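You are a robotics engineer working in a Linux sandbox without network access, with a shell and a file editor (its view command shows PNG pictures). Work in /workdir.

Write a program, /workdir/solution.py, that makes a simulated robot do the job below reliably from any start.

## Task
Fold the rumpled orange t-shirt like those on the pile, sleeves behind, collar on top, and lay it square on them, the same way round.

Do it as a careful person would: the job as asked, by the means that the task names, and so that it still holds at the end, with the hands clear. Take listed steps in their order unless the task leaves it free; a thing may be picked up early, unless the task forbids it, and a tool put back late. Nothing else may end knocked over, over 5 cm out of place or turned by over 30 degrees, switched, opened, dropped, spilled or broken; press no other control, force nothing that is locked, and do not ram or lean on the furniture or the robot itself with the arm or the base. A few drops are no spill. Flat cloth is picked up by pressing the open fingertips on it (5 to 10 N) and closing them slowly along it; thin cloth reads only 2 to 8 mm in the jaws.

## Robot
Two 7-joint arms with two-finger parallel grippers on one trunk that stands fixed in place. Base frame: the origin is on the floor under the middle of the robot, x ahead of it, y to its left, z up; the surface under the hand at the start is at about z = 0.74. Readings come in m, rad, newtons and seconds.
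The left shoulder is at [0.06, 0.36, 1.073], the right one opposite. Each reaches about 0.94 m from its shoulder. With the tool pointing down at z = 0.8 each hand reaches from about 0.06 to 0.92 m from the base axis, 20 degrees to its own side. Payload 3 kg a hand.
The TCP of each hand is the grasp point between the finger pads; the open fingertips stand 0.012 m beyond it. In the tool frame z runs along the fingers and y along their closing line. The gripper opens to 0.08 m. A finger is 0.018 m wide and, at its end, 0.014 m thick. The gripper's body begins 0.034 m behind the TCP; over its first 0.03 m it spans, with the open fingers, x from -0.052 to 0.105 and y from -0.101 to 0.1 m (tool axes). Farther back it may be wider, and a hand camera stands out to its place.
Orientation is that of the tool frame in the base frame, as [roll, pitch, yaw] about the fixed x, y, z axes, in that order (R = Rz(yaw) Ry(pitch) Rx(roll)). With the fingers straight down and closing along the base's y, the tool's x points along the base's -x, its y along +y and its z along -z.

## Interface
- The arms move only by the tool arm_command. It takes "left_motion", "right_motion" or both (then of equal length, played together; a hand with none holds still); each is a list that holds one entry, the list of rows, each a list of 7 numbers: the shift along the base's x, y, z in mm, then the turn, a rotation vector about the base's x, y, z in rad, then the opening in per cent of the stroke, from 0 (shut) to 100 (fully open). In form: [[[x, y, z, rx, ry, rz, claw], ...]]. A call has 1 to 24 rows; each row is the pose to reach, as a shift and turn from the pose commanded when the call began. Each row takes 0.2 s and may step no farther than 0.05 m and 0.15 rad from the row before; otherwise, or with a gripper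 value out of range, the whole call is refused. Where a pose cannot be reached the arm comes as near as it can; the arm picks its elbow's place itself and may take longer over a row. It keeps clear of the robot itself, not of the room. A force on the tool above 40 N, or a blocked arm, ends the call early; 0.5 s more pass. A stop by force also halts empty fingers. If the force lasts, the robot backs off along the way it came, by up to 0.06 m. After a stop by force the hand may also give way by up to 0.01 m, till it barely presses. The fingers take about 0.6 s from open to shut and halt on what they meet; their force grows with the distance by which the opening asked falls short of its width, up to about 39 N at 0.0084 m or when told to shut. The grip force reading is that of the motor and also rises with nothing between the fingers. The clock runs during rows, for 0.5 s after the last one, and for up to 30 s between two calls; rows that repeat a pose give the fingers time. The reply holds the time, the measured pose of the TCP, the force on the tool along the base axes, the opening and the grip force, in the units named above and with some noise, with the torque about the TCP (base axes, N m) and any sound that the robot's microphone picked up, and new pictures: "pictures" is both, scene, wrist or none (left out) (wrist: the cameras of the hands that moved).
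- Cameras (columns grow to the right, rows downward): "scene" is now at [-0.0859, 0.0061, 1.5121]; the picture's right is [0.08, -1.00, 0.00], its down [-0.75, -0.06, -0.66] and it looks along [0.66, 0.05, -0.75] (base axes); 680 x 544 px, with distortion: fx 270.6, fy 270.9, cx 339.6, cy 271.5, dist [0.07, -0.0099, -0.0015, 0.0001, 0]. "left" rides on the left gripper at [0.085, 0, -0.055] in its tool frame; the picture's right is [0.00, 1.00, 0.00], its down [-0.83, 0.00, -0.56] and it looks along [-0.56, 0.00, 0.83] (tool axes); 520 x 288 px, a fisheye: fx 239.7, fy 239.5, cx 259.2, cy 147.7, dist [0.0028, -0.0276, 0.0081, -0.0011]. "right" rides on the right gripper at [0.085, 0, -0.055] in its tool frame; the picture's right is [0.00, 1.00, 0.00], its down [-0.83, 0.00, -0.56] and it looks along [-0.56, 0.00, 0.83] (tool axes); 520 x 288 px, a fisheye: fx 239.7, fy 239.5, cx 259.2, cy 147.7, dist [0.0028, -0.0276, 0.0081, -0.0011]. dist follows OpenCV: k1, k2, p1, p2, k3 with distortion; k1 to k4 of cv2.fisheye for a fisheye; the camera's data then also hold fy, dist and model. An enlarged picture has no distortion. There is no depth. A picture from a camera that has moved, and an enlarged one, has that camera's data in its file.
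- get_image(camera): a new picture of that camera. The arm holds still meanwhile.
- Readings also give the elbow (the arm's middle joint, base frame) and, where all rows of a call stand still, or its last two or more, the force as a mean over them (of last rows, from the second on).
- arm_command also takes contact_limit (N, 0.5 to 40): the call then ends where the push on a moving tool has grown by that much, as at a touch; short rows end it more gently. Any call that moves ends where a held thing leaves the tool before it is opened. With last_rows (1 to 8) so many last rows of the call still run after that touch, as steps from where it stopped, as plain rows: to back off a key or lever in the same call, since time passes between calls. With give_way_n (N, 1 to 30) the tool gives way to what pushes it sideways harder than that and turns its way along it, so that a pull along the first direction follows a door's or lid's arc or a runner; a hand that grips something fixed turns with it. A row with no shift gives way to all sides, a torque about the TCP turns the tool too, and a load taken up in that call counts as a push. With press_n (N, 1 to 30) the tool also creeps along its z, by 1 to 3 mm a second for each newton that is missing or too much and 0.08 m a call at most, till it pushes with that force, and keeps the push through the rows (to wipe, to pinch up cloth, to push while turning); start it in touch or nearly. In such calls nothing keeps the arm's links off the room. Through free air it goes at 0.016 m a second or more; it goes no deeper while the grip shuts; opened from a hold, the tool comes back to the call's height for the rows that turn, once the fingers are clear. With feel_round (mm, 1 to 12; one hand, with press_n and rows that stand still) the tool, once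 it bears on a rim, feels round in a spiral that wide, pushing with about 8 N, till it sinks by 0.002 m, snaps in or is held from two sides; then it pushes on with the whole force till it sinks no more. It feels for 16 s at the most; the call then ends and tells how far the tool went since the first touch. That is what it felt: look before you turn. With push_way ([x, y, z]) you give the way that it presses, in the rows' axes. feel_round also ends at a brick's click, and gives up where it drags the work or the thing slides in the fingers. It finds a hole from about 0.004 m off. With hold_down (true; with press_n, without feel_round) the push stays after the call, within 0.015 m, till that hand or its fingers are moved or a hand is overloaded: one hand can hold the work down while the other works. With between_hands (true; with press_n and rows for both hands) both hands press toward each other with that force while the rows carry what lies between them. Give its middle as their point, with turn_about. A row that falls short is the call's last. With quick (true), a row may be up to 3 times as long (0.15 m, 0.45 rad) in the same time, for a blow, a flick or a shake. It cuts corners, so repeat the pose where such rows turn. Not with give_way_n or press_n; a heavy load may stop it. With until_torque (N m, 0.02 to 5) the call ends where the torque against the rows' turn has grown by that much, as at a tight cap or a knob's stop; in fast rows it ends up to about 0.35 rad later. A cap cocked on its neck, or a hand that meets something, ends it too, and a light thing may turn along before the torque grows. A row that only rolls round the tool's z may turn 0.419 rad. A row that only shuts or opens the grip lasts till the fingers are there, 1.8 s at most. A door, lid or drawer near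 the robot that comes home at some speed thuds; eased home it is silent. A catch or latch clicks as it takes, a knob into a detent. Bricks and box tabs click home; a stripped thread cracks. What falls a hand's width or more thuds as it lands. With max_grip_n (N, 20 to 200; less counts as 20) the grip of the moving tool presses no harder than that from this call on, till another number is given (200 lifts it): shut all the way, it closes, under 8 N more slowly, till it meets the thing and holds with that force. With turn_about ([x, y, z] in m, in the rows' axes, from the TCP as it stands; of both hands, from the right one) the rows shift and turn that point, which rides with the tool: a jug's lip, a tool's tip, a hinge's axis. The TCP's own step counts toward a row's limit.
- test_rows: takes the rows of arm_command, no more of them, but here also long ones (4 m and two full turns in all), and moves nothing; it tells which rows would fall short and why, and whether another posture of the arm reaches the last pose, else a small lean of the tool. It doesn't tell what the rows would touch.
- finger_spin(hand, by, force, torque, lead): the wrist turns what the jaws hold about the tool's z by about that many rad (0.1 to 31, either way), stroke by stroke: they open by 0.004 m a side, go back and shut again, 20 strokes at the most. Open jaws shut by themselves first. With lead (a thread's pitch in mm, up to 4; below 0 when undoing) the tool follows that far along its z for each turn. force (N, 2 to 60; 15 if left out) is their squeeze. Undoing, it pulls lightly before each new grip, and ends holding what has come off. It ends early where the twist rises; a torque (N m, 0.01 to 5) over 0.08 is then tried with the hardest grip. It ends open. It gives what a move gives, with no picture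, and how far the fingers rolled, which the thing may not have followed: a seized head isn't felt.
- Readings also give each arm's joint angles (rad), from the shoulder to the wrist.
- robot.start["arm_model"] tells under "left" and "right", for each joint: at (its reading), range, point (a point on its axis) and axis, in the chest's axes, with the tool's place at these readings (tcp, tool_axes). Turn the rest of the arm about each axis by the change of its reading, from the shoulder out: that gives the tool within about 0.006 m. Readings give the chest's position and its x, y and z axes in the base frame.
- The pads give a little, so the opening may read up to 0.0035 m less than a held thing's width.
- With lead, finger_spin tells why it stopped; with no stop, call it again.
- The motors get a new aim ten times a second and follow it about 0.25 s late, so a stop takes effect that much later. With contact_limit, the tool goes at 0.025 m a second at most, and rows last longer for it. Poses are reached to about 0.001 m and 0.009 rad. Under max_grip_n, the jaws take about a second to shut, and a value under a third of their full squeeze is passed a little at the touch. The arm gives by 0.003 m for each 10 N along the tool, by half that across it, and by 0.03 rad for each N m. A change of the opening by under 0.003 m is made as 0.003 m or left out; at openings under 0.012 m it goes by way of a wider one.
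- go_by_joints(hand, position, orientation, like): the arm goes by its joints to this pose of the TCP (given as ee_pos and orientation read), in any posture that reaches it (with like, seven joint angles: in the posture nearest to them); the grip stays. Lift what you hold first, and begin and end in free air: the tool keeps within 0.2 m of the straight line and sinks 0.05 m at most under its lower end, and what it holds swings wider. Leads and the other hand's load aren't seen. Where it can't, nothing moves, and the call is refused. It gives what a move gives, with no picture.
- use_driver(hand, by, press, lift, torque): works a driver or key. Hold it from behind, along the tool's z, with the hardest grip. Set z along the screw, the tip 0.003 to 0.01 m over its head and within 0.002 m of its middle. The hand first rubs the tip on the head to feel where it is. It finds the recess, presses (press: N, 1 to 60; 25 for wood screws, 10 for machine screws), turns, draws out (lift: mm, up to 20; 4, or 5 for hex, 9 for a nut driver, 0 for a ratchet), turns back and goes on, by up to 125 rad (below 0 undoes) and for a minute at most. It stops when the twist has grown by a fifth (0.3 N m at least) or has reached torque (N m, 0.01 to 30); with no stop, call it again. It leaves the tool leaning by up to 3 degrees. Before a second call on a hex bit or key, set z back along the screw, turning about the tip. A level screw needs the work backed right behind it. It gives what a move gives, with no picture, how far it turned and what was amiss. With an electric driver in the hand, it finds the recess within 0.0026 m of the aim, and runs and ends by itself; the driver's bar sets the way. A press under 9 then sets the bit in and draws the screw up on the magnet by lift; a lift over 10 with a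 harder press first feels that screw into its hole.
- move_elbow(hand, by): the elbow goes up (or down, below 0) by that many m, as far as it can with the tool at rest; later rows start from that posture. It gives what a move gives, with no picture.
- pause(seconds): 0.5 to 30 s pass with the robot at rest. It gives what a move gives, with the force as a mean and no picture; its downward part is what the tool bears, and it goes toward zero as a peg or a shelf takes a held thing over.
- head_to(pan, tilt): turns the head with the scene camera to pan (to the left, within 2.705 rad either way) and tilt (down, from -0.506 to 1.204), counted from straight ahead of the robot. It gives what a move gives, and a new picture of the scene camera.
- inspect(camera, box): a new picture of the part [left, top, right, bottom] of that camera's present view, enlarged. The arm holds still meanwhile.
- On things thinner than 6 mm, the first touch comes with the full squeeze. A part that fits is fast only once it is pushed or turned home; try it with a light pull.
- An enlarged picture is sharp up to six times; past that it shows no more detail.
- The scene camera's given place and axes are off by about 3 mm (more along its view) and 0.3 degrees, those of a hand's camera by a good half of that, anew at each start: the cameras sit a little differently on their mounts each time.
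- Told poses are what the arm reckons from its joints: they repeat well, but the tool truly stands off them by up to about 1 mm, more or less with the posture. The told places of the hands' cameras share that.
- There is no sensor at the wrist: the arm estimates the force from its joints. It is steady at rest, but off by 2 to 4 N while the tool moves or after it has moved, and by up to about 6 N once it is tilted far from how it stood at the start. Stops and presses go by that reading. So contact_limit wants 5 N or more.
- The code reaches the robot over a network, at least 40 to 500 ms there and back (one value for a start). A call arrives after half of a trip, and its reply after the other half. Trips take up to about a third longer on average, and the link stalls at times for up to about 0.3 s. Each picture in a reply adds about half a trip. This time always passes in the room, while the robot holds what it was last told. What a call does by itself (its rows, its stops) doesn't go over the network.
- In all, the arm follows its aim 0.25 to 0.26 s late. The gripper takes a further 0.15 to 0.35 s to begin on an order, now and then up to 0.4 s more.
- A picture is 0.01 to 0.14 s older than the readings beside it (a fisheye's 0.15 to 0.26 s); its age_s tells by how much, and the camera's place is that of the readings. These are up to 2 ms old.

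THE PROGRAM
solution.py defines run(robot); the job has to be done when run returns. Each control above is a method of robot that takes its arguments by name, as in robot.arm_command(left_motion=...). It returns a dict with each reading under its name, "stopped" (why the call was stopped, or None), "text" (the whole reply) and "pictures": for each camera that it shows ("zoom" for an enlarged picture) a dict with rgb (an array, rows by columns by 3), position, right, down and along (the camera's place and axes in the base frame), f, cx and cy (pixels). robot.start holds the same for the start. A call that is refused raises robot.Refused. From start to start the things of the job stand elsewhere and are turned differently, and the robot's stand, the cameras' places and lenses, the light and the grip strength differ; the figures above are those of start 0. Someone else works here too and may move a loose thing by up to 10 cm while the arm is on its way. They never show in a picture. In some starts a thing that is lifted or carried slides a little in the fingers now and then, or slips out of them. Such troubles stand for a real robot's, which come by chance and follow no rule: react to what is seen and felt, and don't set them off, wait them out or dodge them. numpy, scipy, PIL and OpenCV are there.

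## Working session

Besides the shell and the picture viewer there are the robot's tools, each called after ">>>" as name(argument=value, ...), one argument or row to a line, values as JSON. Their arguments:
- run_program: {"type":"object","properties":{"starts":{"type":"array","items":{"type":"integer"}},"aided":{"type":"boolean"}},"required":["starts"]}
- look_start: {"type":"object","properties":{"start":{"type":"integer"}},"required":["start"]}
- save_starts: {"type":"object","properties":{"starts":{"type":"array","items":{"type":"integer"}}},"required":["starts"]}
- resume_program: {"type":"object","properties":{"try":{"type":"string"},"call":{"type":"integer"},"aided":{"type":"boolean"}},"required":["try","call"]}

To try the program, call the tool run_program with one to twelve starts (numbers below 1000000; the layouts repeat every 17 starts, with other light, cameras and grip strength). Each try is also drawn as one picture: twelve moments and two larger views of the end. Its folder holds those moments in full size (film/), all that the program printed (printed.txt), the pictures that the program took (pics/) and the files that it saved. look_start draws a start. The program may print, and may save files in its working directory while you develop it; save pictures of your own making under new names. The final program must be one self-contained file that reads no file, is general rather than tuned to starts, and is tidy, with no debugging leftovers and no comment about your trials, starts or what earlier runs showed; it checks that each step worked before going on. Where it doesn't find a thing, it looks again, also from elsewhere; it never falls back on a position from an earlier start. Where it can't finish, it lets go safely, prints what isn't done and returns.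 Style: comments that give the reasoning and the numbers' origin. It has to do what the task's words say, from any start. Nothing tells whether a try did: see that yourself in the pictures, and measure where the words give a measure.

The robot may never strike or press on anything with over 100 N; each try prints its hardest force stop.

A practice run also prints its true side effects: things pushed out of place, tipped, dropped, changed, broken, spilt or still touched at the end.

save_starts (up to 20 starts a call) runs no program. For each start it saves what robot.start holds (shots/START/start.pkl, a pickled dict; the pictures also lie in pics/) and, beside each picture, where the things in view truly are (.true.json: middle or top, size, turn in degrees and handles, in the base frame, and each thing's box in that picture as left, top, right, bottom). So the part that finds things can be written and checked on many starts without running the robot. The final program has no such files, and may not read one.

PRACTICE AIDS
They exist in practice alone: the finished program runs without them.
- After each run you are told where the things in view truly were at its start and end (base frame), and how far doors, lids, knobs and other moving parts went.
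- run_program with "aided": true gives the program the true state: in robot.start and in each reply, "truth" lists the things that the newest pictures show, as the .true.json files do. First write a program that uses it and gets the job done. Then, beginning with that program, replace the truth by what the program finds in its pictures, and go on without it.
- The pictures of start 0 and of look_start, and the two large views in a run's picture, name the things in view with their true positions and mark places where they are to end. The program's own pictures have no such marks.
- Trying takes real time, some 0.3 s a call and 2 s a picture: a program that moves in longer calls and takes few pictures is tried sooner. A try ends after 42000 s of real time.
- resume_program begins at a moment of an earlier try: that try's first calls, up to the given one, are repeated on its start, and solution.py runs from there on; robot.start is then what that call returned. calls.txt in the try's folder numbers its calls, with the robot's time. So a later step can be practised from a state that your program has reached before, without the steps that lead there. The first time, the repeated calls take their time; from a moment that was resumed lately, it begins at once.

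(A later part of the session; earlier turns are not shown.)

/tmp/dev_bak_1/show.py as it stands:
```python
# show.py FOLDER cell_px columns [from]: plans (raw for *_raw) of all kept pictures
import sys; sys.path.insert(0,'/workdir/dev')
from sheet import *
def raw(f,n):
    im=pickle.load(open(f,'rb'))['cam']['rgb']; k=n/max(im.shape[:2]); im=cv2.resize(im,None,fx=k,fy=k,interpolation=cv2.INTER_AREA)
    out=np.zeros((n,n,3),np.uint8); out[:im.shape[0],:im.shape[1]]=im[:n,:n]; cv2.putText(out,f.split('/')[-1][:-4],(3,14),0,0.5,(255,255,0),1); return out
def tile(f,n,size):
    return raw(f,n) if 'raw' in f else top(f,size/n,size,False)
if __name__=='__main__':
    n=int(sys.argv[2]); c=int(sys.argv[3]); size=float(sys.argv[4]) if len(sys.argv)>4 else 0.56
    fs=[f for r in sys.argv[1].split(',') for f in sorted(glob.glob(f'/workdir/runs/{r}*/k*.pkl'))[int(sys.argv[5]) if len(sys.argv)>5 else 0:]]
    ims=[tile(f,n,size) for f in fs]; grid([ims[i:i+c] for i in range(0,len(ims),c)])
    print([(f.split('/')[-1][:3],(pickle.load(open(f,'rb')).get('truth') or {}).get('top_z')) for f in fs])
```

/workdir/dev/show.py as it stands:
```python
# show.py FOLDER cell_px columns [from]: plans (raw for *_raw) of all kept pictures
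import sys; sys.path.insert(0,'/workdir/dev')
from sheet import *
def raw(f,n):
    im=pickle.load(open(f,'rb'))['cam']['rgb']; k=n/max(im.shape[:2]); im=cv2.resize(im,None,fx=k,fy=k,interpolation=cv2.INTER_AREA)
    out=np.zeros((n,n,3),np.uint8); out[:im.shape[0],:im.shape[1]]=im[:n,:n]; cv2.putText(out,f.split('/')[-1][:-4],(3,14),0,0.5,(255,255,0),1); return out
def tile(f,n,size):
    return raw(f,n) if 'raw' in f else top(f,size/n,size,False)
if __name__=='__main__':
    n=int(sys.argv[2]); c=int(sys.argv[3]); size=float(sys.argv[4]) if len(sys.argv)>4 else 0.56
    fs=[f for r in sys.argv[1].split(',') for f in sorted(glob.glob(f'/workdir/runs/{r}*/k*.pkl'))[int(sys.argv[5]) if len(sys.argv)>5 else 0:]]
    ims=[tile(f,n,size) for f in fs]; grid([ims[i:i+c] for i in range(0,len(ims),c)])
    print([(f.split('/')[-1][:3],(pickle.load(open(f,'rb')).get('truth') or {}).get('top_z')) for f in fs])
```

```bash
cd /workdir; cat dev/b_eyes.py
```

```text
# ---------------------------------------------------------------- pictures

def project(cam, points):
    rel = np.asarray(points, float) - cam["position"]
    depth = np.maximum(rel @ cam["along"], 1e-3)
    x, y = rel @ cam["right"] / depth, rel @ cam["down"] / depth
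    k = cam.get("dist")
    if k is not None and cam.get("model") == "fisheye":
        r = np.hypot(x, y) + 1e-9
        t = np.arctan(r)
        grow = t * (1 + k[0] * t**2 + k[1] * t**4 + k[2] * t**6 + k[3] * t**8) / r
        x, y = x * grow, y * grow
    elif k is not None:
        r2 = np.minimum(x * x + y * y, 4.0)
        grow = 1 + k[0] * r2 + k[1] * r2**2 + k[4] * r2**3
        x, y = (x * grow + 2 * k[2] * x * y + k[3] * (r2 + 2 * x * x),
                y * grow + k[2] * (r2 + 2 * y * y) + 2 * k[3] * x * y)
    return np.stack([cam["f"] * x + cam["cx"], cam.get("fy", cam["f"]) * y + cam["cy"]], -1)


class Plan:
    """A picture redrawn as a map of the level plane at z: rows run along x, columns along y."""

    def __init__(self, cam, z, low, high, cell=0.0015):
        self.cam, self.z, self.low, self.cell = cam, z, np.array(low, float), cell
        xs, ys = (np.arange(a, b, cell) for a, b in zip(low, high))
        self.xy = np.stack(np.meshgrid(xs, ys, indexing="ij"), -1)
        uv = project(cam, np.dstack([self.xy, np.full(self.xy.shape[:2], z)])).astype(np.float32)
        self.seen = ((uv > 1) & (uv < np.array(cam["rgb"].shape[1::-1]) - 2)).all(-1)
        self.rgb = cv2.remap(cam["rgb"], uv[..., 0], uv[..., 1], cv2.INTER_LINEAR)
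        # A ratio hardly depends on the light: about 0.35 on the cloth, under 0.08 on table and print.
        soft = cv2.GaussianBlur(self.rgb.astype(np.float32), (0, 0), 0.8)
        self.orange = (soft[..., 0] - soft[..., 1]) / (soft[..., 0] + soft[..., 1] + 12) > 0.17

    def read(self, grid, xy):
        ij = (np.atleast_2d(xy) - self.low) / self.cell
        return ndimage.map_coordinates(np.asarray(grid, np.float32), np.moveaxis(ij, -1, 0), order=1, mode="nearest")

    def inside(self, corners):
        """The cells within the convex hull of these points."""
        hull = cv2.convexHull(np.round((corners - self.low) / self.cell).astype(np.int32)[:, ::-1].copy())
        return cv2.fillConvexPoly(np.zeros(self.orange.shape, np.uint8), hull, 1) > 0

    def shapes(self, within=True):
        """The orange patches of over 40 square cm, largest first."""
        mask = ndimage.binary_opening(ndimage.binary_fill_holes(self.orange & within))
        labels, count = ndimage.label(mask)
        sizes = np.bincount(labels.ravel())[1:] * self.cell**2
        return [Shape(self, labels == k + 1) for k in np.argsort(-sizes) if sizes[k] > 0.004]


def sampled(line, step=0.008):
    line = np.asarray(line, float)
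    run = np.r_[0, np.cumsum(np.linalg.norm(np.diff(line, axis=0), axis=1))]
    spots = np.linspace(0, run[-1], int(run[-1] / step) + 1)
    return np.stack([np.interp(spots, run, line[:, k]) for k in (0, 1)], -1)


def mirrored(half):
    return np.vstack([np.array(half)[::-1] * [-1, 1], half])


# The shirt's cut, measured on it lying flat: u across from its middle, v from the hem to the collar.
NECK_BASE = np.array([0.061, 0.423])
SLEEVE_TIP = np.array([0.257, 0.325])
HEM_CORNER = np.array([0.158, 0.0])
LENGTH = 0.435
SLEEVE_V = 0.305     # the middle of a sleeve's outer edge
PRINT_RADIUS = 0.044
COLLAR = sampled(mirrored([(0, 0.42), (0.018, 0.421), (0.034, 0.425), (0.049, 0.433), NECK_BASE, (0.08, 0.414)]), 0.003)
HEM = sampled(mirrored([HEM_CORNER, (0.16, 0.12)]))
CUT = mirrored([HEM_CORNER, (0.161, 0.25), (0.2, 0.249), SLEEVE_TIP, (0.144, 0.392), (0.049, LENGTH)])
# Places that must be covered with cloth where that piece of the outline is what it seems.
BELOW_COLLAR = mirrored([(0.03, 0.39), (0.07, 0.38), (0.05, 0.35)])
ABOVE_HEM = mirrored([(0.05, 0.04), (0.12, 0.06), (0.05, 0.14)])


class Spot(NamedTuple):
    """A point on the cloth's edge, and the way from there into the cloth."""
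    xy: np.ndarray
    inward: np.ndarray
    pointed: bool = True


class Shape:
    """An outline on a plan, with each place's signed distance from it (below zero inside)."""

    def __init__(self, plan, mask):
        self.plan, self.mask = plan, mask
        self.points = plan.xy[mask]
        self.centre = self.points.mean(0)
        self.area = mask.sum() * plan.cell**2
        rims, _ = cv2.findContours(mask.astype(np.uint8), cv2.RETR_EXTERNAL, cv2.CHAIN_APPROX_NONE)
        rim = plan.low + max(rims, key=len)[:, 0, ::-1] * plan.cell
        self.rim = sampled(ndimage.gaussian_filter1d(np.vstack([rim, rim[:1]]), 1.5, axis=0, mode="wrap"), 0.003)[:-1]
        outside, inside = ndimage.distance_transform_edt(~mask), ndimage.distance_transform_edt(mask)
        self.field = ndimage.gaussian_filter(np.where(mask, 0.5 - inside, outside - 0.5), 0.8) * plan.cell

    def beyond(self, xy):
        return self.plan.read(self.field, xy)

    def spot(self, xy):
        """The outline's nearest point, facing the cloth within 5 cm of it."""
        edge = self.rim[np.argmin(np.linalg.norm(self.rim - xy, axis=1))]
        return Spot(edge, unit(self.points[np.linalg.norm(self.points - edge, axis=1) < 0.05].mean(0) - edge))

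    def tip(self, toward):
        return self.spot(self.rim[np.argmax(self.rim @ toward)])

    def edge(self, frame, side, v):
        """The outline's outermost point at v; side is the sign of u."""
        uv = frame.own(self.rim)
        level = abs(uv[:, 1] - v) < max(0.005, abs(uv[:, 1] - v).min() + 0.001)
        return Spot(frame.place([side * (side * uv[level, 0]).max(), v]), -side * normal(way(frame.angle)), False)

    def print_centre(self):
        """The middle of the pale print, or None. It may run over a fold, so the hull bounds it."""
        plan = self.plan
        depth = ndimage.distance_transform_edt(plan.inside(self.rim)) * plan.cell
        labels, _ = ndimage.label(~plan.orange & (depth > 0.004), np.ones((3, 3)))
        for label in np.argsort(-np.bincount(labels.ravel())[1:])[:4] + 1:
            patch = ndimage.binary_fill_holes(labels == label)
            border = ndimage.binary_dilation(patch) & ~patch
            # Cloth borders the print nearly all round; bare table in a bay of the outline has an open side.
            if patch.sum() * plan.cell**2 > PRINT_RADIUS**2 and plan.orange[border].mean() > 0.75:
                return plan.xy[patch].mean(0)
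        return None

    def box(self):
        """The smallest rectangle round it, as a frame at its middle with v the long way, and its size."""
        centre, size, degrees = cv2.minAreaRect(self.rim.astype(np.float32))
        angle = math.radians(degrees) + (math.pi / 2 if size[1] > size[0] else 0)
        return Frame(np.array(centre), angle), np.sort(size)

    def fill(self):
        """The share of that rectangle which its hull covers."""
        return self.plan.inside(self.rim).sum() * self.plan.cell**2 / np.prod(self.box()[1])

    def matches(self, line, covered, keep=5):
        """The best places of a piece of the cut on this outline, as (mean misfit, frame)."""
        middle = line.mean(0)

        def misfit(places):
            c, s = np.cos(places[..., 2:3]), np.sin(places[..., 2:3])

            def beyond(uv):
                u, v = (uv - middle).T
                return self.beyond(np.stack([places[..., 0:1] + v * c - u * s, places[..., 1:2] + v * s + u * c], -1))
            return np.concatenate([beyond(line), np.maximum(beyond(covered), 0)], -1)

        # Try one point of the piece on every part of the rim at every turn, then refine the best.
        anchor = line[np.argmin(abs(line[:, 0]))] - middle
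        turns = np.arange(0, 2 * math.pi, 0.1)
        spots = self.rim[::2, None] - anchor[0] * normal(way(turns)).T - anchor[1] * way(turns).T
        places = np.dstack([spots, np.broadcast_to(turns, spots.shape[:2])]).reshape(-1, 3)
        cost = np.minimum(np.abs(misfit(places)), 0.02).mean(-1)
        found = []
        for _ in range(keep):
            first = places[np.argmin(cost)]
            cost[(np.linalg.norm(places[:, :2] - first[:2], axis=1) < 0.03) & (abs(wrap(places[:, 2] - first[2])) < 0.4)] = 1
            fit = optimize.least_squares(lambda p: misfit((first + p - 1)[None])[0], np.ones(3), loss="soft_l1",
                                         f_scale=0.003, x_scale=[0.01, 0.01, 0.05], diff_step=5e-4, max_nfev=25)
            best = first + fit.x - 1
            frame = Frame(best[:2], float(wrap(best[2])))
            found.append((float(np.abs(fit.fun).sum() / len(line)), frame._replace(origin=frame.place(-middle))))
        return sorted(found, key=lambda f: f[0])

    def hem_corners(self):
        """Both corners of the hem, where it lies free with the sides running up from it."""
        misfit, frame = self.matches(HEM, ABOVE_HEM)[0]
        DEV("   hem", round(misfit * 1000, 1))  #DEV
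        if misfit > 0.0042:
            return None
        corners = [self.tip(unit(frame.place([side, -1]) - frame.origin)) for side in (1, -1)]
        near = [frame.place(HEM_CORNER * [side, 1]) for side in (1, -1)]
        return [c if dist(c.xy, xy) < 0.03 else self.spot(xy) for c, xy in zip(corners, near)]

    def flat_frame(self):
        """The shirt's frame, where the hem and the collar lie as far apart and as square as they are cut."""
        misfit, hem = self.matches(HEM, ABOVE_HEM)[0]
        for notch, collar in self.matches(COLLAR, BELOW_COLLAR) if misfit < 0.0042 else []:
            neck = collar.place([0, LENGTH])
            u, v = hem.own(neck)
            DEV("   flat", round(misfit * 1000, 1), round(notch * 1000, 1), np.round([u, v, wrap(collar.angle - hem.angle)], 3))  #DEV
            if notch < 0.0033 and abs(u) < 0.03 and -0.008 < v - LENGTH < 0.025 and abs(wrap(collar.angle - hem.angle)) < 0.12:
                return Frame(hem.origin, heading(neck - hem.origin))
        return None


class Table(NamedTuple):
    near: float
    far: float
    right: float
    left: float

    def room(self, xy):
        """How far points lie within the edges."""
        x, y = np.moveaxis(np.asarray(xy), -1, 0)
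        return np.minimum(np.minimum(x - self.near, self.far - x), np.minimum(y - self.right, self.left - y))

    def clears(self, pose):
        """Walls may stand right at the far and left edges: the whole hand keeps 3 cm from them."""
        body = np.vstack([pose.body(), pose.pos])
        return body[:, 0].max() < self.far - 0.03 and body[:, 1].max() < self.left - 0.03


def find_table(cam):
    """The light table top stands square to the robot; its edges are the steepest steps in brightness."""
    plan = Plan(cam, TOLD_TOP, (0.1, -1.0), (1.3, 1.0), 0.004)
    light = plan.rgb[..., 1].astype(float)
    xs, ys = plan.xy[:, 0, 0], plan.xy[0, :, 1]
    # Medians along each edge pass over the arms and the shirts.
    rise = np.median(ndimage.gaussian_filter(light, 1.2, order=(1, 0))[:, abs(ys) < 0.4], axis=1)
    near = xs[np.argmax(np.where(xs < 0.6, rise, 0))]
    far = xs[np.argmin(np.where(xs > near + 0.4, rise, 0))]
    rise = np.median(ndimage.gaussian_filter(light, 1.2, order=(0, 1))[(xs > near + 0.1) & (xs < far)], axis=0)
    return Table(near, far, ys[np.argmax(np.where(ys < -0.3, rise, 0))], ys[np.argmin(np.where(ys > 0.3, rise, 0))])


class Folded(NamedTuple):
    """A folded shirt: its frame (at its middle, v toward the collar), width and length, and top."""
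    frame: Frame
    size: np.ndarray
    top: float
    print_at: np.ndarray
    shape: Shape

    def corners(self, margin=0.0):
        return self.frame.place(mirrored([(1, 1), (1, -1)]) * (self.size / 2 + margin))

    def beyond(self, xy):
        """How far points lie outside its rectangle."""
        return (abs(self.frame.own(xy)) - self.size / 2).max(-1)

    def moved(self, frame):
        return self._replace(frame=frame, print_at=frame.place(self.frame.own(self.print_at)))

    def juts(self):
        """How far the outline sticks out beyond the run of its left, right, collar and fold edges."""
        uv = self.frame.own(self.shape.rim)
        found = []
        for k, sign in ((0, 1), (0, -1), (1, 1), (1, -1)):
            out = sign * uv[:, k]
            along = (out > 0) & (abs(uv[:, 1 - k]) < 0.4 * self.size[1 - k])
            found.append(out.max() - np.median(out[along]))
        return np.array(found)


class Eyes:
    """The cameras. The scene camera's told place is corrected against a hand's camera."""

    def __init__(self, robot):
        self.robot = robot
        self.offset = np.zeros(3)
        self.scene = None
        self.turn(0.0)

    def turn(self, pan):
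        """Looking 50 degrees down, the head has the whole table in view."""
        self.scene = self.robot.head_to(pan=pan, tilt=0.87)["pictures"]["scene"]

    def corrected(self, cam):
        return {**cam, "position": np.asarray(cam["position"]) + self.offset}

    def take(self, camera):
        reply = self.robot.get_image(camera=camera)
        _truth(reply)  #DEV
        cam = reply["pictures"][camera]
        return self.corrected(cam) if camera == "scene" else cam

    def enlarged(self, z, low, high):
        """A plan of this part of the table, from an enlarged scene picture."""
        uv = project(self.corrected(self.scene), [(x, y, z) for x in (low[0], high[0]) for y in (low[1], high[1])])
        limit = np.array(self.scene["rgb"].shape[1::-1]) - 1
        box = np.r_[np.clip(uv.min(0), 0, limit), np.clip(uv.max(0), 0, limit)]
        reply = self.robot.inspect(camera="scene", box=[int(v) for v in box])
        _truth(reply)  #DEV
        return Plan(self.corrected(reply["pictures"]["zoom"]), z, low, high)
```

```bash
cd /workdir; cat dev/c_hands.py; cat dev/ends.py
```

```text
# ---------------------------------------------------------------- the workplace

def choose_site(table, pile):
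    """Where the flat shirt is to lie: a frame at its collar, with v toward the hem."""
    x, y, angle = (g.ravel() for g in np.meshgrid(table.near + np.arange(-0.005, 0.3, 0.01), np.arange(-0.15, 0.4, 0.01),
                                                  np.arange(-0.6, 0.61, 0.1)))

    def place(u, v):
        return np.stack([x + v * np.cos(angle) - u * np.sin(angle), y + v * np.sin(angle) + u * np.cos(angle)], -1)

    cost = 0.15 * abs(angle) + 0.15 * abs(y - 0.1) + 0.1 * x
    for u, v in CUT:
        room = table.room(place(u, LENGTH - v))
        cost += 0.2 * over(0.03 - room) + 10 * over(-0.005 - room) + 10 * over(0.05 - pile.beyond(place(u, LENGTH - v)))
    for hand in HANDS:
        def far(u, v):
            return stretch(hand, place(SIDE[hand] * u, v))

        # The hands work at the collar, shoulders and sleeves, and out to the hem and a little beyond.
        for u, v in ((0.07, 0.02), (0.125, 0.05), (0.26, 0.08)):
            cost += 10 * over(CRAMPED + 0.015 - far(u, v))
        cost += 3 * over(far(0.125, 0.48) - 0.89) + over(far(0.14, 0.42) - 0.76) + 2 * over(far(-0.045, 0.11) - 0.76)
        cost += 10 * over(place(SIDE[hand] * 0.14, 0.42)[:, 0] + 0.15 - table.far)
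        # A hand at a sleeve's tip spans 0.1 m to the side.
        beside = place(SIDE[hand] * 0.35, 0.11)
        cost += 1 * over(0.02 - pile.beyond(beside)) + 10 * over(beside[:, 1] + 0.04 - table.left)
    best = np.argmin(cost)
    DEV("site", x[best].round(3), y[best].round(3), angle[best].round(2), cost[best].round(3))  #DEV
    return Frame(np.array([x[best], y[best]]), float(angle[best]))


class Grip(NamedTuple):
    """A hand's pose with its open fingertips on the table, and the way into the cloth along its jaws."""
    pose: Pose
    inward: np.ndarray
    cost: float


class Worker:
    """Looking at the table, and picking up and putting down cloth."""

    def __init__(self, robot):
        self.arms = Arms(robot)
        self.eyes = Eyes(robot)
        self.table = find_table(self.eyes.scene)
        self.top = TOLD_TOP
        self.pile = None
        self.site = None

    def above(self, xy, height):
        """The TCP's place with the fingertips so high over the table."""
        return at(xy, self.top + TIP + height)

    def park(self, hands=HANDS, first=()):
        """Raises the hands out of the scene camera's view, well away from the walls."""
        arms = self.arms
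        aside = {"left": min(0.38, self.table.left - 0.17), "right": -0.38}
        last = {**arms.pose, **(first[-1] if first else {})}
        # Hands that are close together draw apart as they rise, and keep their lean till then.
        spread = 0.04 if dist(last["left"].pos, last["right"].pos) < 0.3 else 0.0
        rise = {h: arms.aim(h, at(last[h].pos + [0, SIDE[h] * spread, 0], max(last[h].pos[2] + spread, self.top + 0.16)),
                            claw=last[h].claw, lean=last[h].lean) for h in hands}
        parked = {h: arms.aim(h, [0.55, aside[h], self.top + 0.36], -SIDE[h] * 0.5, 45) for h in hands}
        if first or any(dist(parked[h].pos, arms.pose[h].pos) > 0.02 for h in hands):
            arms.move(*first, rise, parked)
        for hand in hands:
            arms.untwist(hand)

    # ------------------------------------------------------------ looking

    def survey(self):
        self.park()
        for pan in (-0.3, 0.3, None):
            wide = self.overview()
            piles = [s for s in wide.shapes() if s.print_centre() is not None and s.fill() > 0.88]
            if piles:
                break
            if pan is None:
                raise GiveUp("no pile of folded shirts is in view")
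            self.eyes.turn(pan)
        self.table = find_table(wide.cam)
        self.feel_table(wide)
        self.pile = self.measure_folded(piles[0].centre, self.top + 0.04)
        self.park(["right"])
        # A hand's camera is near and well mounted, so its view of the print corrects the scene camera.
        seen = self.eyes.enlarged(self.pile.top, self.pile.print_at - 0.1, self.pile.print_at + 0.1).shapes()
        if seen and seen[0].print_centre() is not None:
            self.eyes.offset += at(self.pile.print_at - seen[0].print_centre(), 0)
        self.site = choose_site(self.table, self.pile)
        DEV("survey", np.round(self.table, 3), self.top, self.eyes.offset.round(4))  #DEV

    def feel_table(self, wide):
        """Learns the table's height at a bare spot."""
        bare = ndimage.distance_transform_edt(~wide.orange) * wide.cell > 0.14
        bare &= (self.table.room(wide.xy) > 0.16) & (stretch("left", wide.xy) > CRAMPED + 0.05)
        spots = wide.xy[bare]
        self.top = self.feel("left", spots[np.argmin(np.linalg.norm(spots - (0.55, 0.25), axis=1))], self.top)

    def feel(self, hand, xy, z):
        """The height of a top near z, by a touch as gentle as that on cloth."""
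        arms = self.arms
        arms.move(*({hand: arms.aim(hand, at(xy, z + TIP + height), claw=45)} for height in (0.15, 0.025)))
        for _ in range(4):
            # A hard top needs a slower approach than a press makes through free air.
            arms.try_move({hand: arms.pose[hand].shifted(-UP * 0.036), "step": 0.0015}, contact_limit=5)
            self.press([hand], 8)
            if arms.force(hand) > 5:
                z = arms.pose[hand].pos[2] - TIP
                DEV("felt", z, arms.force(hand))  #DEV
                self.park([hand])
                return z
        raise GiveUp("the hand feels nothing where a top should be")

    def overview(self):
        t = self.table
        return Plan(self.eyes.take("scene"), self.top + 0.003, (t.near - 0.04, t.right), (t.far - 0.015, t.left), 0.004)

    def follow_pile(self, cam):
        """Notices from its print whether someone has moved the pile."""
        pile = self.pile
        plan = Plan(cam, pile.top, pile.print_at - 0.2, pile.print_at + 0.2, 0.003)
        pale = ndimage.binary_closing(ndimage.binary_fill_holes(plan.orange) & ~plan.orange, iterations=3)
        labels, count = ndimage.label(pale)
        patches = [plan.xy[labels == k] for k in range(1, count + 1)]
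        shifts = [p.mean(0) - pile.print_at for p in patches if len(p) * plan.cell**2 > 2 * PRINT_RADIUS**2]
        shift = min(shifts, key=np.linalg.norm, default=np.zeros(2))
        if 0.015 < np.linalg.norm(shift) < 0.13:
            DEV("PILE MOVED", shift)  #DEV
            self.pile = pile.moved(pile.frame._replace(origin=pile.frame.origin + shift))
            self.site = choose_site(self.table, self.pile)

    def beside_pile(self, plan):
        """The cells that the pile neither covers nor hides from this camera."""
        eye, corners = plan.cam["position"], self.pile.corners(0.012)
        cast = eye[:2] + (corners - eye[:2]) * (eye[2] - plan.z) / (eye[2] - self.pile.top)
        return ~plan.inside(np.vstack([corners, cast]))

    def look(self):
        """The shirt's outline on the table."""
        for pan in (-0.3, 0.3, None):
            wide = self.overview()
            self.follow_pile(wide.cam)
            shapes = wide.shapes(self.beside_pile(wide))
            if shapes:
                plan = self.eyes.enlarged(wide.z, shapes[0].points.min(0) - 0.04, shapes[0].points.max(0) + 0.04)
                shapes = plan.shapes(self.beside_pile(plan) & (self.table.room(plan.xy) > -0.04))
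            if shapes:
                KEEP("look", cam=plan.cam, lo=plan.low, hi=plan.xy[-1, -1], site=tuple(self.site))  #DEV
                return shapes[0]
            if pan is not None:
                self.eyes.turn(pan)
        raise GiveUp("the shirt isn't on the table")

    def viewpoints(self, hand, xy, z, asides=(0.0,)):
        """Poses with the hand's camera 0.38 m over a point, or so far aside of that; none if out of reach."""
        now = self.arms.pose[hand].yaw
        options = [(math.inf, [])]
        for yaw in now + np.arange(-3.6, 3.7, 0.2):
            for slant in (0.0, 0.2, 0.4):
                # The part of the view that the fingers leave free looks 0.42 rad off the tool's axis.
                pose = Pose(np.zeros(3), yaw, -way(yaw) * (0.42 - slant), 100)
                pos = at(xy - way(yaw) * 0.38 * math.tan(slant), z + 0.38) - pose.rotation().apply([0.085, 0, -0.055])
                poses = [pose.shifted(pos + at(normal(way(yaw)) * aside, 0)) for aside in asides]
                if all(reaches(hand, p.pos, p.lean) and wrist_room(hand, p.pos, yaw) > 0.3 and self.table.clears(p)
                       and stretch(hand, p.pos) > CRAMPED for p in poses):
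                    options.append((abs(yaw - now) + 6 * slant, poses))
        return min(options, key=lambda o: o[0])[1]

    def look_down(self, hand, xy, z, asides=(0.0,)):
        poses = self.viewpoints(hand, xy, z, asides)
        if not poses:
            raise Mishap("a hand's camera can't be brought over the cloth")
        cams = []
        for pose in poses:
            # The repeated pose lets the arm settle, since the picture is older than the reading.
            self.arms.move({hand: pose}, {hand: pose})
            cams.append(self.eyes.take(hand))
        return cams

    def measure_folded(self, xy, top):
        """Measures a folded shirt near xy from two sides; the parallax of its print gives its height."""
        cams = self.look_down("right", xy, top, (-0.05, 0.05))
        KEEP("folded", cam=cams[0], cams=cams, lo=xy - 0.2, hi=xy + 0.2)  #DEV

        def nearest(shapes):
            shape = min(shapes, key=lambda s: dist(s.centre, xy), default=None)
            if shape is None or shape.print_centre() is None:
                raise Mishap("no print shows on top of the folded shirt")
            return shape

        eyes = np.array([cam["position"] for cam in cams])
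        rays = [nearest(Plan(cam, top, xy - 0.22, xy + 0.22).shapes()).print_centre() - cam["position"][:2] for cam in cams]
        scale = (eyes[1] - eyes[0])[:2] @ (rays[0] - rays[1]) / dist(*rays)**2
        top = eyes[:, 2].mean() - scale * (eyes[:, 2].mean() - top)
        plans = [Plan(cam, top, xy - 0.22, xy + 0.22) for cam in cams]
        shape = nearest(plans[0].shapes(ndimage.binary_fill_holes(plans[1].orange)))
        frame, size = shape.box()
        # The print lies toward the fold, so the collar is at the other end.
        print_at = shape.print_centre()
        frame = frame._replace(angle=min(frame.angle + np.arange(4) * math.pi / 2,
                                         key=lambda a: way(a) @ (print_at - frame.origin)))
        frame = frame._replace(angle=wrap(frame.angle))
        size = np.ptp(frame.own(shape.rim), axis=0)
        DEV("folded", frame.origin.round(3), round(math.degrees(frame.angle), 1), size.round(3), "top", round(top, 3), "print", frame.own(print_at).round(3), "fill", round(shape.fill(), 3), "juts", Folded(frame, size, 0, 0, shape).juts().round(3), _PILE[0])  #DEV
        return Folded(frame, size, float(top), print_at, shape)

    # ------------------------------------------------------------ handling cloth

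    def grips(self, hand, spot, turn=0.0, askew=1.6, rise=0.0):
        """The ways for a hand to pinch at a spot, best first.

        The jaws close toward the cloth, one fingertip on it and one just off its edge; at most
        `askew` rad off that line where reach or walls demand it. The wrist keeps room for `turn`.
        """
        found = []
        for off in np.arange(-1.5, 1.6, 0.3):
            # Across a pointed tip, the fingers must stand farther in to find cloth under them.
            xy = spot.xy + spot.inward * (0.016 + (0.014 if spot.pointed else -0.004) * abs(math.sin(off)))
            if abs(off) > askew + 0.01 or stretch(hand, xy) < CRAMPED - 0.02 or self.table.room(xy) < 0.005:
                continue
            closing = heading(spot.inward) + off
            for yaw in closing + (np.arange(-3, 4) + 0.5) * math.pi:
                if min(wrist_room(hand, xy, yaw), wrist_room(hand, xy, yaw + turn)) < 0.55:
                    continue
                # Only a lean about the closing line keeps both fingertips down; the camera's side has less room.
                ahead = way(yaw) @ outward(hand, xy) > 0
                lean = lean_to_reach(hand, self.above(xy, rise), way(yaw) * (1 if ahead else -1), 0.33 if ahead else 0.6)
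                if lean is None:
                    continue
                size = np.linalg.norm(lean)
                pose = Pose(self.above(xy, rise + tilt_rise(size)), yaw, lean, 45)
                if self.table.clears(pose) and self.clears_pile(pose):
                    cost = abs(off) + 2 * size + 0.1 * abs(yaw + turn + SIDE[hand] * 0.7)
                    found.append(Grip(pose, way(closing) * math.cos(off), cost))
        return sorted(found, key=lambda g: g.cost)

    def clears_pile(self, pose):
        """The underside of the gripper's body is hardly higher over the table than the pile is."""
        under = pose.body()[::2]
        rim = np.vstack([np.linspace(a, b, 8) for a in under for b in under])
        return not ((self.pile.beyond(rim[:, :2]) < 0.005) & (rim[:, 2] < self.pile.top)).any()

    def grip_pair(self, spots, **options):
        """The best grips of both hands at two spots, the left hand at the left one; None if there are none."""
        spots = sorted(spots, key=lambda s: -s.xy[1])
        lefts, rights = (self.grips(hand, spot, **options) for hand, spot in zip(HANDS, spots))
        pairs = sorted(((a, b) for a in lefts for b in rights), key=lambda p: p[0].cost + p[1].cost)
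        return next((dict(zip(HANDS, pair)) for pair in pairs if apart(pair[0].pose, pair[1].pose)), None)

    def press(self, hands, force, rows=4):
        self.arms.move({**{h: self.arms.pose[h] for h in hands}, "rows": rows}, press_n=force, push_way=[0, 0, -1])

    def pinch(self, grips, thick=0.003):
        """Takes hold of the cloth. A hand that comes up empty tries once more, farther in."""
        if not grips:
            raise Mishap("the cloth is out of the hands' reach")
        arms = self.arms
        high = {h: g.pose.shifted(UP * 0.13) for h, g in grips.items()}
        self.close_on(grips, thick, {h: arms.aim(h, p.pos, p.yaw, p.claw, p.lean) for h, p in high.items()})
        for hand, grip in grips.items():
            if not arms.holds(hand):
                DEV("   REPINCH", hand)  #DEV
                again = grip._replace(pose=grip.pose.shifted(at(grip.inward * 0.008, 0)))
                self.close_on({hand: again}, thick, {hand: again.pose.shifted(UP * (thick + 0.025)), "rows": 4})
        self.check_held(grips)

    def close_on(self, grips, thick, approach):
        """Presses the open fingertips on the cloth with 8 N and closes them along it."""
        arms = self.arms

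        def raised(height):
            return {h: g.pose.shifted(UP * height) for h, g in grips.items()}

        arms.move(approach, raised(thick + 0.025), {**raised(thick + 0.004), "rows": 2})
        self.press(grips, 8)
        if min(arms.force(h) for h in grips) < 5:
            self.press(grips, 8)
        felt = {h: arms.pose[h].pos[2] - g.pose.pos[2] for h, g in grips.items()}
        DEV("   thickness", {h: round(1000 * float(v), 1) for h, v in felt.items()}, {h: round(float(g.cost), 2) for h, g in grips.items()})  #DEV
        # Jaws that shut while they bear on the bare table jam, so there the push is taken off first.
        ready = {h: arms.pose[h].shifted(UP * (0.003 if felt[h] < 0.0007 else 0)) for h in grips}
        # Going inward while closing, the outer finger does most of the travel and the cloth stays put.
        shut = {h: ready[h].shifted(at(g.inward * 0.009, 0))._replace(claw=0) for h, g in grips.items()}
        arms.move(*([ready] if min(felt.values()) < 0.0007 else []), {**shut, "rows": 4}, {**shut, "rows": 4})
        if any(arms.reading[h + "_grip_force"] < 5 for h in grips):
            arms.move({h: arms.pose[h] for h in grips})

    def carry(self, *stages):
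        """Moves with cloth in the jaws, and checks that it is still there."""
        self.arms.move(*stages)
        self.check_held([h for h in HANDS if h in stages[-1]])

    def check_held(self, hands):
        if not all(self.arms.holds(h) for h in hands):
            raise Mishap("the cloth isn't in the jaws")

    def let_go(self, hands, sweep=(0.0, 0.0), rise=0.02):
        """Opens just wide enough to free the cloth, waits for the fingers, and parks."""
        opened = {h: self.arms.pose[h].shifted(UP * 0.0025)._replace(claw=35) for h in hands}
        swept = {h: p.shifted(at(sweep, rise)) for h, p in opened.items()}
        self.park(hands, [opened, {**opened, "rows": 4}, {**swept, "rows": 3}])


# ends.py RUN px starts...: hanging strip, oblique end, top view
import sys; sys.path.insert(0,'/workdir/dev')
from show import *
run=sys.argv[1]; n=int(sys.argv[2]); rows=[]; what=sys.argv[3].split(',')
tiles=[]
for k in sys.argv[4:]:
    fs=sorted(glob.glob(f'/workdir/runs/{run}_start{k}/k*.pkl'))
    for w in what:
        c=[f for f in fs if f.endswith('_'+w+'.pkl')]
        tiles.append(tile(c[-1],n,0.34 if w!='look' else 0.56) if c else np.zeros((n,n,3),np.uint8))
c=max(1,1800//n)//len(what)*len(what)
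grid([tiles[i:i+c] for i in range(0,len(tiles),c)])
```

```bash
cd /workdir; python3 dev/ends.py 034 440 endraw,folded 36 41 46 20 42 49; for s in 17 21 26 35 22 28 36 41 46 20 42 49; do echo "== $s"; grep -E "^(VAR|lift|lower end|laid|FAULT|NOT DONE|strip|loading|   !!|REL end)" runs/034_start$s/full.txt | cut -c1-260; done
```

```text
== 17
VAR 0 {'pin': 0.062, 'pin_lean': 0.28, 'deep': 0.005, 'splay': 0.28, 'spread': 0.01, 'land': 0.068, 'back': 0.45, 'rounds': 5}
   !! stopped in row 20 (left hand): the force on the tool changed by as much as was asked; the commanded pose now lies on the row's line, as far along as the tool got | stopped in row 20 (left hand): the force on the tool changed by as much as was asked; the 
   !! stopped in row 5 (right hand): the force on the tool changed by as much as was asked; the commanded pose now lies on the row's line, as far along as the tool got | stopped in row 5 (right hand): the force on the tool changed by as much as was asked; the 
   !! stopped in row 5 (left hand): the force on the tool changed by as much as was asked; the commanded pose now lies on the row's line, as far along as the tool got | stopped in row 5 (left hand): the force on the tool changed by as much as was asked; the co
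strip [[85, 84, 84, 83, 83, 85, 89, 93], [94, 102, 107, 109, 109, 108, 112, 114]]
loading 0.08 0.0 0.044 far 0.764
   !! stopped in row 18 (right hand): the force on the tool changed by as much as was asked; the commanded pose now lies on the row's line, as far along as the tool got | stopped in row 18 (right hand): the force on the tool changed by as much as was asked; th
lift 0.062 -0.069 0.207 -0.007 [0.0023, 0.0028]
lower end -0.033 width 0.161 z -0.008
lower end -0.017 width 0.164 z -0.011
   !! None | left hand out of reach, approached as far as the arm can: row 6 (row 6: joint 1 at its end (1 is at the shoulder); short by 0.044 m and 0.07 rad)
NOT DONE a hand fell short of its place
== 21
VAR 4 {'pin': 0.062, 'pin_lean': 0.28, 'deep': 0.005, 'splay': 0.28, 'spread': 0.01, 'land': 0.068, 'back': 0.25, 'rounds': 5}
   !! stopped in row 19 (left hand): the force on the tool changed by as much as was asked; the commanded pose now lies on the row's line, as far along as the tool got | stopped in row 19 (left hand): the force on the tool changed by as much as was asked; the 
   !! stopped in row 6 (right hand): the force on the tool changed by as much as was asked; the commanded pose now lies on the row's line, as far along as the tool got | stopped in row 6 (right hand): the force on the tool changed by as much as was asked; the 
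strip [[92, 95, 99, 102, 103, 104, 109, 110], [87, 87, 88, 87, 82, 80, 82, 89]]
loading 0.14 2.0 0.123 far 0.819
   !! stopped in row 16 (right hand): the force on the tool changed by as much as was asked; the commanded pose now lies on the row's line, as far along as the tool got | stopped in row 16 (right hand): the force on the tool changed by as much as was asked; th
lift 0.062 -0.076 0.2 -0.03 [0.0023, 0.0023]
lower end -0.008 width 0.099 z 0.036
lower end -0.006 width 0.1 z 0.037
REL end [(-0.034, 0.071, 0.01), (-0.042, 0.096, 0.018), (0.006, 0.006, 0.023), (0.058, 0.033, 0.015), (-0.026, 0.058, 0.028)] top 0.839 [([0.647, -0.29], -56.0, 0), ([0.644, -0.295], -57.0, 0)]
laid low [-0.101 -0.106] high [0.079 0.092] off [ 0.011 -0.014] top 0.041
== 26
VAR 9 {'pin': 0.062, 'pin_lean': 0.28, 'deep': 0.005, 'splay': 0.28, 'spread': 0.01, 'land': 0.068, 'back': 0.45, 'rounds': 5}
   !! stopped in row 21 (left hand): the force on the tool changed by as much as was asked; the commanded pose now lies on the row's line, as far along as the tool got | stopped in row 21 (left hand): the force on the tool changed by as much as was asked; the 
   !! stopped in row 7 (right hand): the force on the tool changed by as much as was asked; the commanded pose now lies on the row's line, as far along as the tool got | stopped in row 7 (right hand): the force on the tool changed by as much as was asked; the 
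strip [[92, 94, 96, 96, 95, 99, 105, 107], [92, 97, 99, 99, 95, 95, 95, 98]]
loading 0.1 4.0 0.058 far 0.761
   !! stopped in row 16 (right hand): the force on the tool changed by as much as was asked; the commanded pose now lies on the row's line, as far along as the tool got | stopped in row 16 (right hand): the force on the tool changed by as much as was asked; th
   !! stopped in row 2 (right hand): the force on the tool changed by as much as was asked; the commanded pose now lies on the row's line, as far along as the tool got | stopped in row 2 (right hand): the force on the tool changed by as much as was asked; the 
lift 0.062 -0.08 0.207 -0.033 [0.0023, 0.0066]
lower end -0.005 width 0.146 z -0.0
lower end -0.004 width 0.146 z 0.007
   !! None | left hand out of reach, approached as far as the arm can: row 6 (row 6: joint 1 at its end (1 is at the shoulder); short by 0.012 m and 0.0 rad)
NOT DONE a hand fell short of its place
== 35
VAR 1 {'pin': 0.062, 'pin_lean': 0.28, 'deep': 0.005, 'splay': 0.5, 'spread': 0.016, 'land': 0.068, 'back': 0.45, 'rounds': 5}
   !! stopped in row 20 (left hand): the force on the tool changed by as much as was asked; the commanded pose now lies on the row's line, as far along as the tool got | stopped in row 20 (left hand): the force on the tool changed by as much as was asked; the 
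   !! stopped in row 5 (right hand): the force on the tool changed by as much as was asked; the commanded pose now lies on the row's line, as far along as the tool got | stopped in row 5 (right hand): the force on the tool changed by as much as was asked; the 
strip [[88, 89, 90, 92, 91, 90, 94, 99], [85, 89, 94, 94, 92, 92, 92, 93]]
loading 0.0 0.0 0.002 far 0.73
   !! stopped in row 16 (right hand): the force on the tool changed by as much as was asked; the commanded pose now lies on the row's line, as far along as the tool got | stopped in row 16 (right hand): the force on the tool changed by as much as was asked; th
lift 0.062 -0.073 0.192 -0.018 [0.0023, 0.0023]
lower end -0.014 width 0.128 z -0.016
lower end -0.01 width 0.12 z -0.011
REL end [(0.004, 0.065, 0.019), (-0.089, 0.107, 0.006), (-0.039, -0.066, 0.004), (0.081, 0.01, 0.019), (-0.014, 0.036, 0.025)] top 0.835 [([0.411, -0.374], -57.0, 0), ([0.406, -0.375], -59.0, 0)]
laid low [-0.107 -0.112] high [0.093 0.096] off [ 0.021 -0.018] top 0.035
FAULT the shirt doesn't lie square on the pile
== 22
VAR 5 {'pin': 0.062, 'pin_lean': 0.28, 'deep': 0.005, 'splay': 0.5, 'spread': 0.016, 'land': 0.068, 'back': 0.25, 'rounds': 5}
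   !! stopped in row 19 (left hand): the force on the tool changed by as much as was asked; the commanded pose now lies on the row's line, as far along as the tool got | stopped in row 19 (left hand): the force on the tool changed by as much as was asked; the 
   !! stopped in row 5 (left hand): the force on the tool changed by as much as was asked; the commanded pose now lies on the row's line, as far along as the tool got | stopped in row 5 (left hand): the force on the tool changed by as much as was asked; the co
strip [[81, 85, 86, 87, 84, 85, 90, 93], [99, 102, 103, 104, 105, 104, 103, 98]]
loading 0.24 4.0 0.109 far 0.751
   !! stopped in row 19 (right hand): the force on the tool changed by as much as was asked; the commanded pose now lies on the row's line, as far along as the tool got | stopped in row 19 (right hand): the force on the tool changed by as much as was asked; th
lift 0.062 -0.064 0.194 -0.018 [0.0025, 0.0025]
lower end -0.021 width 0.142 z -0.001
lower end -0.017 width 0.136 z 0.005
   !! None | left hand out of reach, approached as far as the arm can: row 8 (row 8: joint 1 at its end (1 is at the shoulder); short by 0.025 m and 0.07 rad)
   !! stopped in row 22 (left hand): the arm was blocked (forearm on something outside); the commanded pose is now the measured one | the left forearm leant on something, up to 25 N / stops so far: 1 / stopped in row 22 (left hand): the arm was blocked (forear
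   !! stopped in row 11 (left hand): the arm was blocked (forearm on something outside); the commanded pose is now the measured one | the left forearm leant on something, up to 40 N / hardest press of base, trunk or arm so far: 32 N / stops so far: 2 / stopped
NOT DONE a hand fell short of its place
== 28
VAR 11 {'pin': 0.062, 'pin_lean': 0.28, 'deep': 0.005, 'splay': 0.5, 'spread': 0.016, 'land': 0.068, 'back': 0.45, 'rounds': 5}
   !! stopped in row 19 (left hand): the force on the tool changed by as much as was asked; the commanded pose now lies on the row's line, as far along as the tool got | stopped in row 19 (left hand): the force on the tool changed by as much as was asked; the 
   !! stopped in row 6 (right hand): the force on the tool changed by as much as was asked; the commanded pose now lies on the row's line, as far along as the tool got | stopped in row 6 (right hand): the force on the tool changed by as much as was asked; the 
strip [[78, 83, 84, 85, 85, 87, 92, 95], [104, 105, 107, 108, 104, 103, 104, 102]]
loading 0.18 2.5 0.079 far 0.75
   !! stopped in row 22 (right hand): the force on the tool changed by as much as was asked; the commanded pose now lies on the row's line, as far along as the tool got | stopped in row 22 (right hand): the force on the tool changed by as much as was asked; th
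lift 0.062 -0.073 0.198 -0.033 [0.002, 0.0023]
lower end -0.046 width 0.137 z 0.006
lower end -0.04 width 0.133 z 0.013
REL end [(0.053, 0.065, 0.008), (-0.072, 0.097, 0.008), (-0.059, -0.066, 0.012), (0.024, 0.039, 0.005), (-0.026, 0.058, 0.017)] top 0.832 [([0.575, -0.271], -55.0, 0), ([0.572, -0.275], -56.0, 0)]
laid low [-0.108 -0.116] high [0.12  0.096] off [ 0.015 -0.01 ] top 0.024
FAULT the shirt doesn't lie square on the pile
== 36
VAR 2 {'spread': 0.02, 'narrow': 0.02, 'back': 0.45, 'rounds': 5}
   !! stopped in row 19 (left hand): the force on the tool changed by as much as was asked; the commanded pose now lies on the row's line, as far along as the tool got | stopped in row 19 (left hand): the force on the tool changed by as much as was asked; the 
   !! stopped in row 7 (right hand): the force on the tool changed by as much as was asked; the commanded pose now lies on the row's line, as far along as the tool got | stopped in row 7 (right hand): the force on the tool changed by as much as was asked; the 
   !! stopped in row 6 (left hand): the force on the tool changed by as much as was asked; the commanded pose now lies on the row's line, as far along as the tool got | stopped in row 6 (left hand): the force on the tool changed by as much as was asked; the co
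NOT DONE the shirt could not be spread out
== 41
VAR 7 {'spread': 0.02, 'narrow': 0.02, 'back': 0.25, 'rounds': 5}
   !! stopped in row 18 (left hand): the force on the tool changed by as much as was asked; the commanded pose now lies on the row's line, as far along as the tool got | stopped in row 18 (left hand): the force on the tool changed by as much as was asked; the 
   !! stopped in row 5 (left hand): the force on the tool changed by as much as was asked; the commanded pose now lies on the row's line, as far along as the tool got | stopped in row 5 (left hand): the force on the tool changed by as much as was asked; the co
strip [[92, 94, 95, 97, 96, 96, 105, 109], [82, 85, 88, 92, 91, 89, 89, 95]]
loading 0.12 4.5 0.116 far 0.81
   !! stopped in row 16 (right hand): the force on the tool changed by as much as was asked; the commanded pose now lies on the row's line, as far along as the tool got | stopped in row 16 (right hand): the force on the tool changed by as much as was asked; th
   !! stopped in row 2 (right hand): the force on the tool changed by as much as was asked; the commanded pose now lies on the row's line, as far along as the tool got | stopped in row 2 (right hand): the force on the tool changed by as much as was asked; the 
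lift 0.081 -0.07 0.205 -0.022 [0.0041, 0.0067]
lower end -0.01 width 0.145 z 0.046
lower end -0.007 width 0.142 z 0.053
REL end [(0.029, 0.082, 0.011), (-0.019, 0.08, 0.008), (-0.057, 0.064, 0.008), (0.104, 0.013, 0.005), (-0.017, 0.1, 0.005)] top 0.823 [([0.644, -0.17], -88.0, 0), ([0.644, -0.168], -89.0, 0)]
laid low [-0.104 -0.102] high [0.095 0.116] off [-0.004  0.017] top 0.03
== 46
VAR 12 {'spread': 0.02, 'narrow': 0.02, 'back': 0.45, 'rounds': 5}
   !! stopped in row 19 (left hand): the force on the tool changed by as much as was asked; the commanded pose now lies on the row's line, as far along as the tool got | stopped in row 19 (left hand): the force on the tool changed by as much as was asked; the 
   !! stopped in row 5 (left hand): the force on the tool changed by as much as was asked; the commanded pose now lies on the row's line, as far along as the tool got | stopped in row 5 (left hand): the force on the tool changed by as much as was asked; the co
strip [[81, 85, 85, 86, 86, 87, 91, 95], [87, 90, 96, 97, 96, 96, 98, 101]]
loading 0.06 1.0 0.037 far 0.758
   !! stopped in row 19 (right hand): the force on the tool changed by as much as was asked; the commanded pose now lies on the row's line, as far along as the tool got | stopped in row 19 (right hand): the force on the tool changed by as much as was asked; th
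lift 0.076 -0.066 0.197 -0.01 [0.0022, 0.0066]
lower end -0.026 width 0.144 z 0.05
lower end -0.019 width 0.134 z 0.054
REL end [(0.016, 0.078, 0.017), (-0.022, 0.081, 0.011), (-0.034, 0.006, 0.017), (0.08, 0.024, 0.019), (0.003, 0.096, 0.007)] top 0.821 [([0.522, -0.245], -87.0, 0), ([0.522, -0.242], -88.0, 0)]
laid low [-0.089 -0.107] high [0.093 0.101] off [0.012 0.004] top 0.033
== 20
VAR 3 {'spread': 0.024, 'splay': 0.42, 'back': 0.45, 'rounds': 5}
   !! stopped in row 20 (left hand): the force on the tool changed by as much as was asked; the commanded pose now lies on the row's line, as far along as the tool got | stopped in row 20 (left hand): the force on the tool changed by as much as was asked; the 
   !! stopped in row 5 (right hand): the force on the tool changed by as much as was asked; the commanded pose now lies on the row's line, as far along as the tool got | stopped in row 5 (right hand): the force on the tool changed by as much as was asked; the 
strip [[93, 93, 94, 93, 93, 93, 98, 100], [85, 85, 86, 87, 87, 88, 88, 93]]
loading 0.14 0.5 0.057 far 0.756
   !! stopped in row 11 (right hand): the force on the tool changed by as much as was asked; the commanded pose now lies on the row's line, as far along as the tool got | stopped in row 11 (right hand): the force on the tool changed by as much as was asked; th
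   !! stopped in row 3 (right hand): the force on the tool changed by as much as was asked; the commanded pose now lies on the row's line, as far along as the tool got | stopped in row 3 (right hand): the force on the tool changed by as much as was asked; the 
lift 0.076 -0.073 0.195 -0.005 [0.0022, 0.004]
lower end -0.01 width 0.146 z 0.019
lower end -0.005 width 0.143 z 0.018
REL end [(0.013, 0.072, 0.02), (-0.056, 0.096, 0.015), (-0.105, -0.046, 0.003), (0.084, 0.006, 0.011), (0.002, 0.086, 0.017)] top 0.829 [([0.474, -0.26], -97.0, 0), ([0.472, -0.265], -98.0, 0)]
laid low [-0.104 -0.111] high [0.094 0.094] off [ 0.003 -0.01 ] top 0.031
== 42
VAR 8 {'spread': 0.024, 'splay': 0.42, 'back': 0.25, 'rounds': 5}
   !! stopped in row 19 (left hand): the force on the tool changed by as much as was asked; the commanded pose now lies on the row's line, as far along as the tool got | stopped in row 19 (left hand): the force on the tool changed by as much as was asked; the 
   !! stopped in row 6 (left hand): the force on the tool changed by as much as was asked; the commanded pose now lies on the row's line, as far along as the tool got | stopped in row 6 (left hand): the force on the tool changed by as much as was asked; the co
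   !! stopped in row 6 (right hand): the force on the tool changed by as much as was asked; the commanded pose now lies on the row's line, as far along as the tool got | stopped in row 6 (right hand): the force on the tool changed by as much as was asked; the 
strip [[100, 93, 91, 93, 92, 93, 98, 100], [92, 90, 89, 90, 89, 93, 96, 99]]
loading 0.12 4.5 0.069 far 0.763
   !! stopped in row 14 (right hand): the force on the tool changed by as much as was asked; the commanded pose now lies on the row's line, as far along as the tool got | stopped in row 14 (right hand): the force on the tool changed by as much as was asked; th
   !! stopped in row 3 (right hand): the force on the tool changed by as much as was asked; the commanded pose now lies on the row's line, as far along as the tool got | stopped in row 3 (right hand): the force on the tool changed by as much as was asked; the 
lift 0.077 -0.065 0.199 0.004 [0.006, 0.0024]
lower end -0.0 width 0.129 z 0.05
lower end -0.0 width 0.127 z 0.051
REL end [(0.03, 0.074, 0.007), (-0.013, 0.06, 0.009), (-0.101, 0.046, 0.003), (0.068, 0.028, 0.008), (0.002, 0.102, 0.005)] top 0.82 [([0.548, -0.299], -62.0, 0), ([0.545, -0.303], -63.0, 0)]
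laid low [-0.104 -0.109] high [0.091 0.107] off [0.001 0.011] top 0.032
== 49
VAR 15 {'spread': 0.024, 'splay': 0.42, 'back': 0.45, 'rounds': 5}
   !! stopped in row 20 (left hand): the force on the tool changed by as much as was asked; the commanded pose now lies on the row's line, as far along as the tool got | stopped in row 20 (left hand): the force on the tool changed by as much as was asked; the 
   !! stopped in row 4 (right hand): the force on the tool changed by as much as was asked; the commanded pose now lies on the row's line, as far along as the tool got | stopped in row 4 (right hand): the force on the tool changed by as much as was asked; the 
strip [[94, 94, 93, 93, 92, 93, 99, 104], [89, 92, 93, 94, 92, 92, 95, 100]]
loading 0.12 4.5 0.066 far 0.753
   !! stopped in row 18 (right hand): the force on the tool passed its limit at 40 N (the readings are from after the stop); the commanded pose is now the measured one | stops so far: 1, the hardest at 40 N / stopped in row 18 (right hand): the force on the to
lift 0.081 -0.066 0.205 -0.012 [0.003, 0.0065]
lower end -0.008 width 0.145 z 0.019
lower end -0.005 width 0.141 z 0.02
REL end [(0.019, 0.068, 0.01), (-0.106, 0.086, -0.013), (-0.105, -0.007, -0.003), (0.083, 0.043, 0.008), (-0.007, 0.094, 0.004)] top 0.819 [([0.5, -0.293], -75.0, 0), ([0.499, -0.288], -76.0, 0)]
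laid low [-0.107 -0.116] high [0.097 0.103] off [ 0.006 -0.001] top 0.026
```

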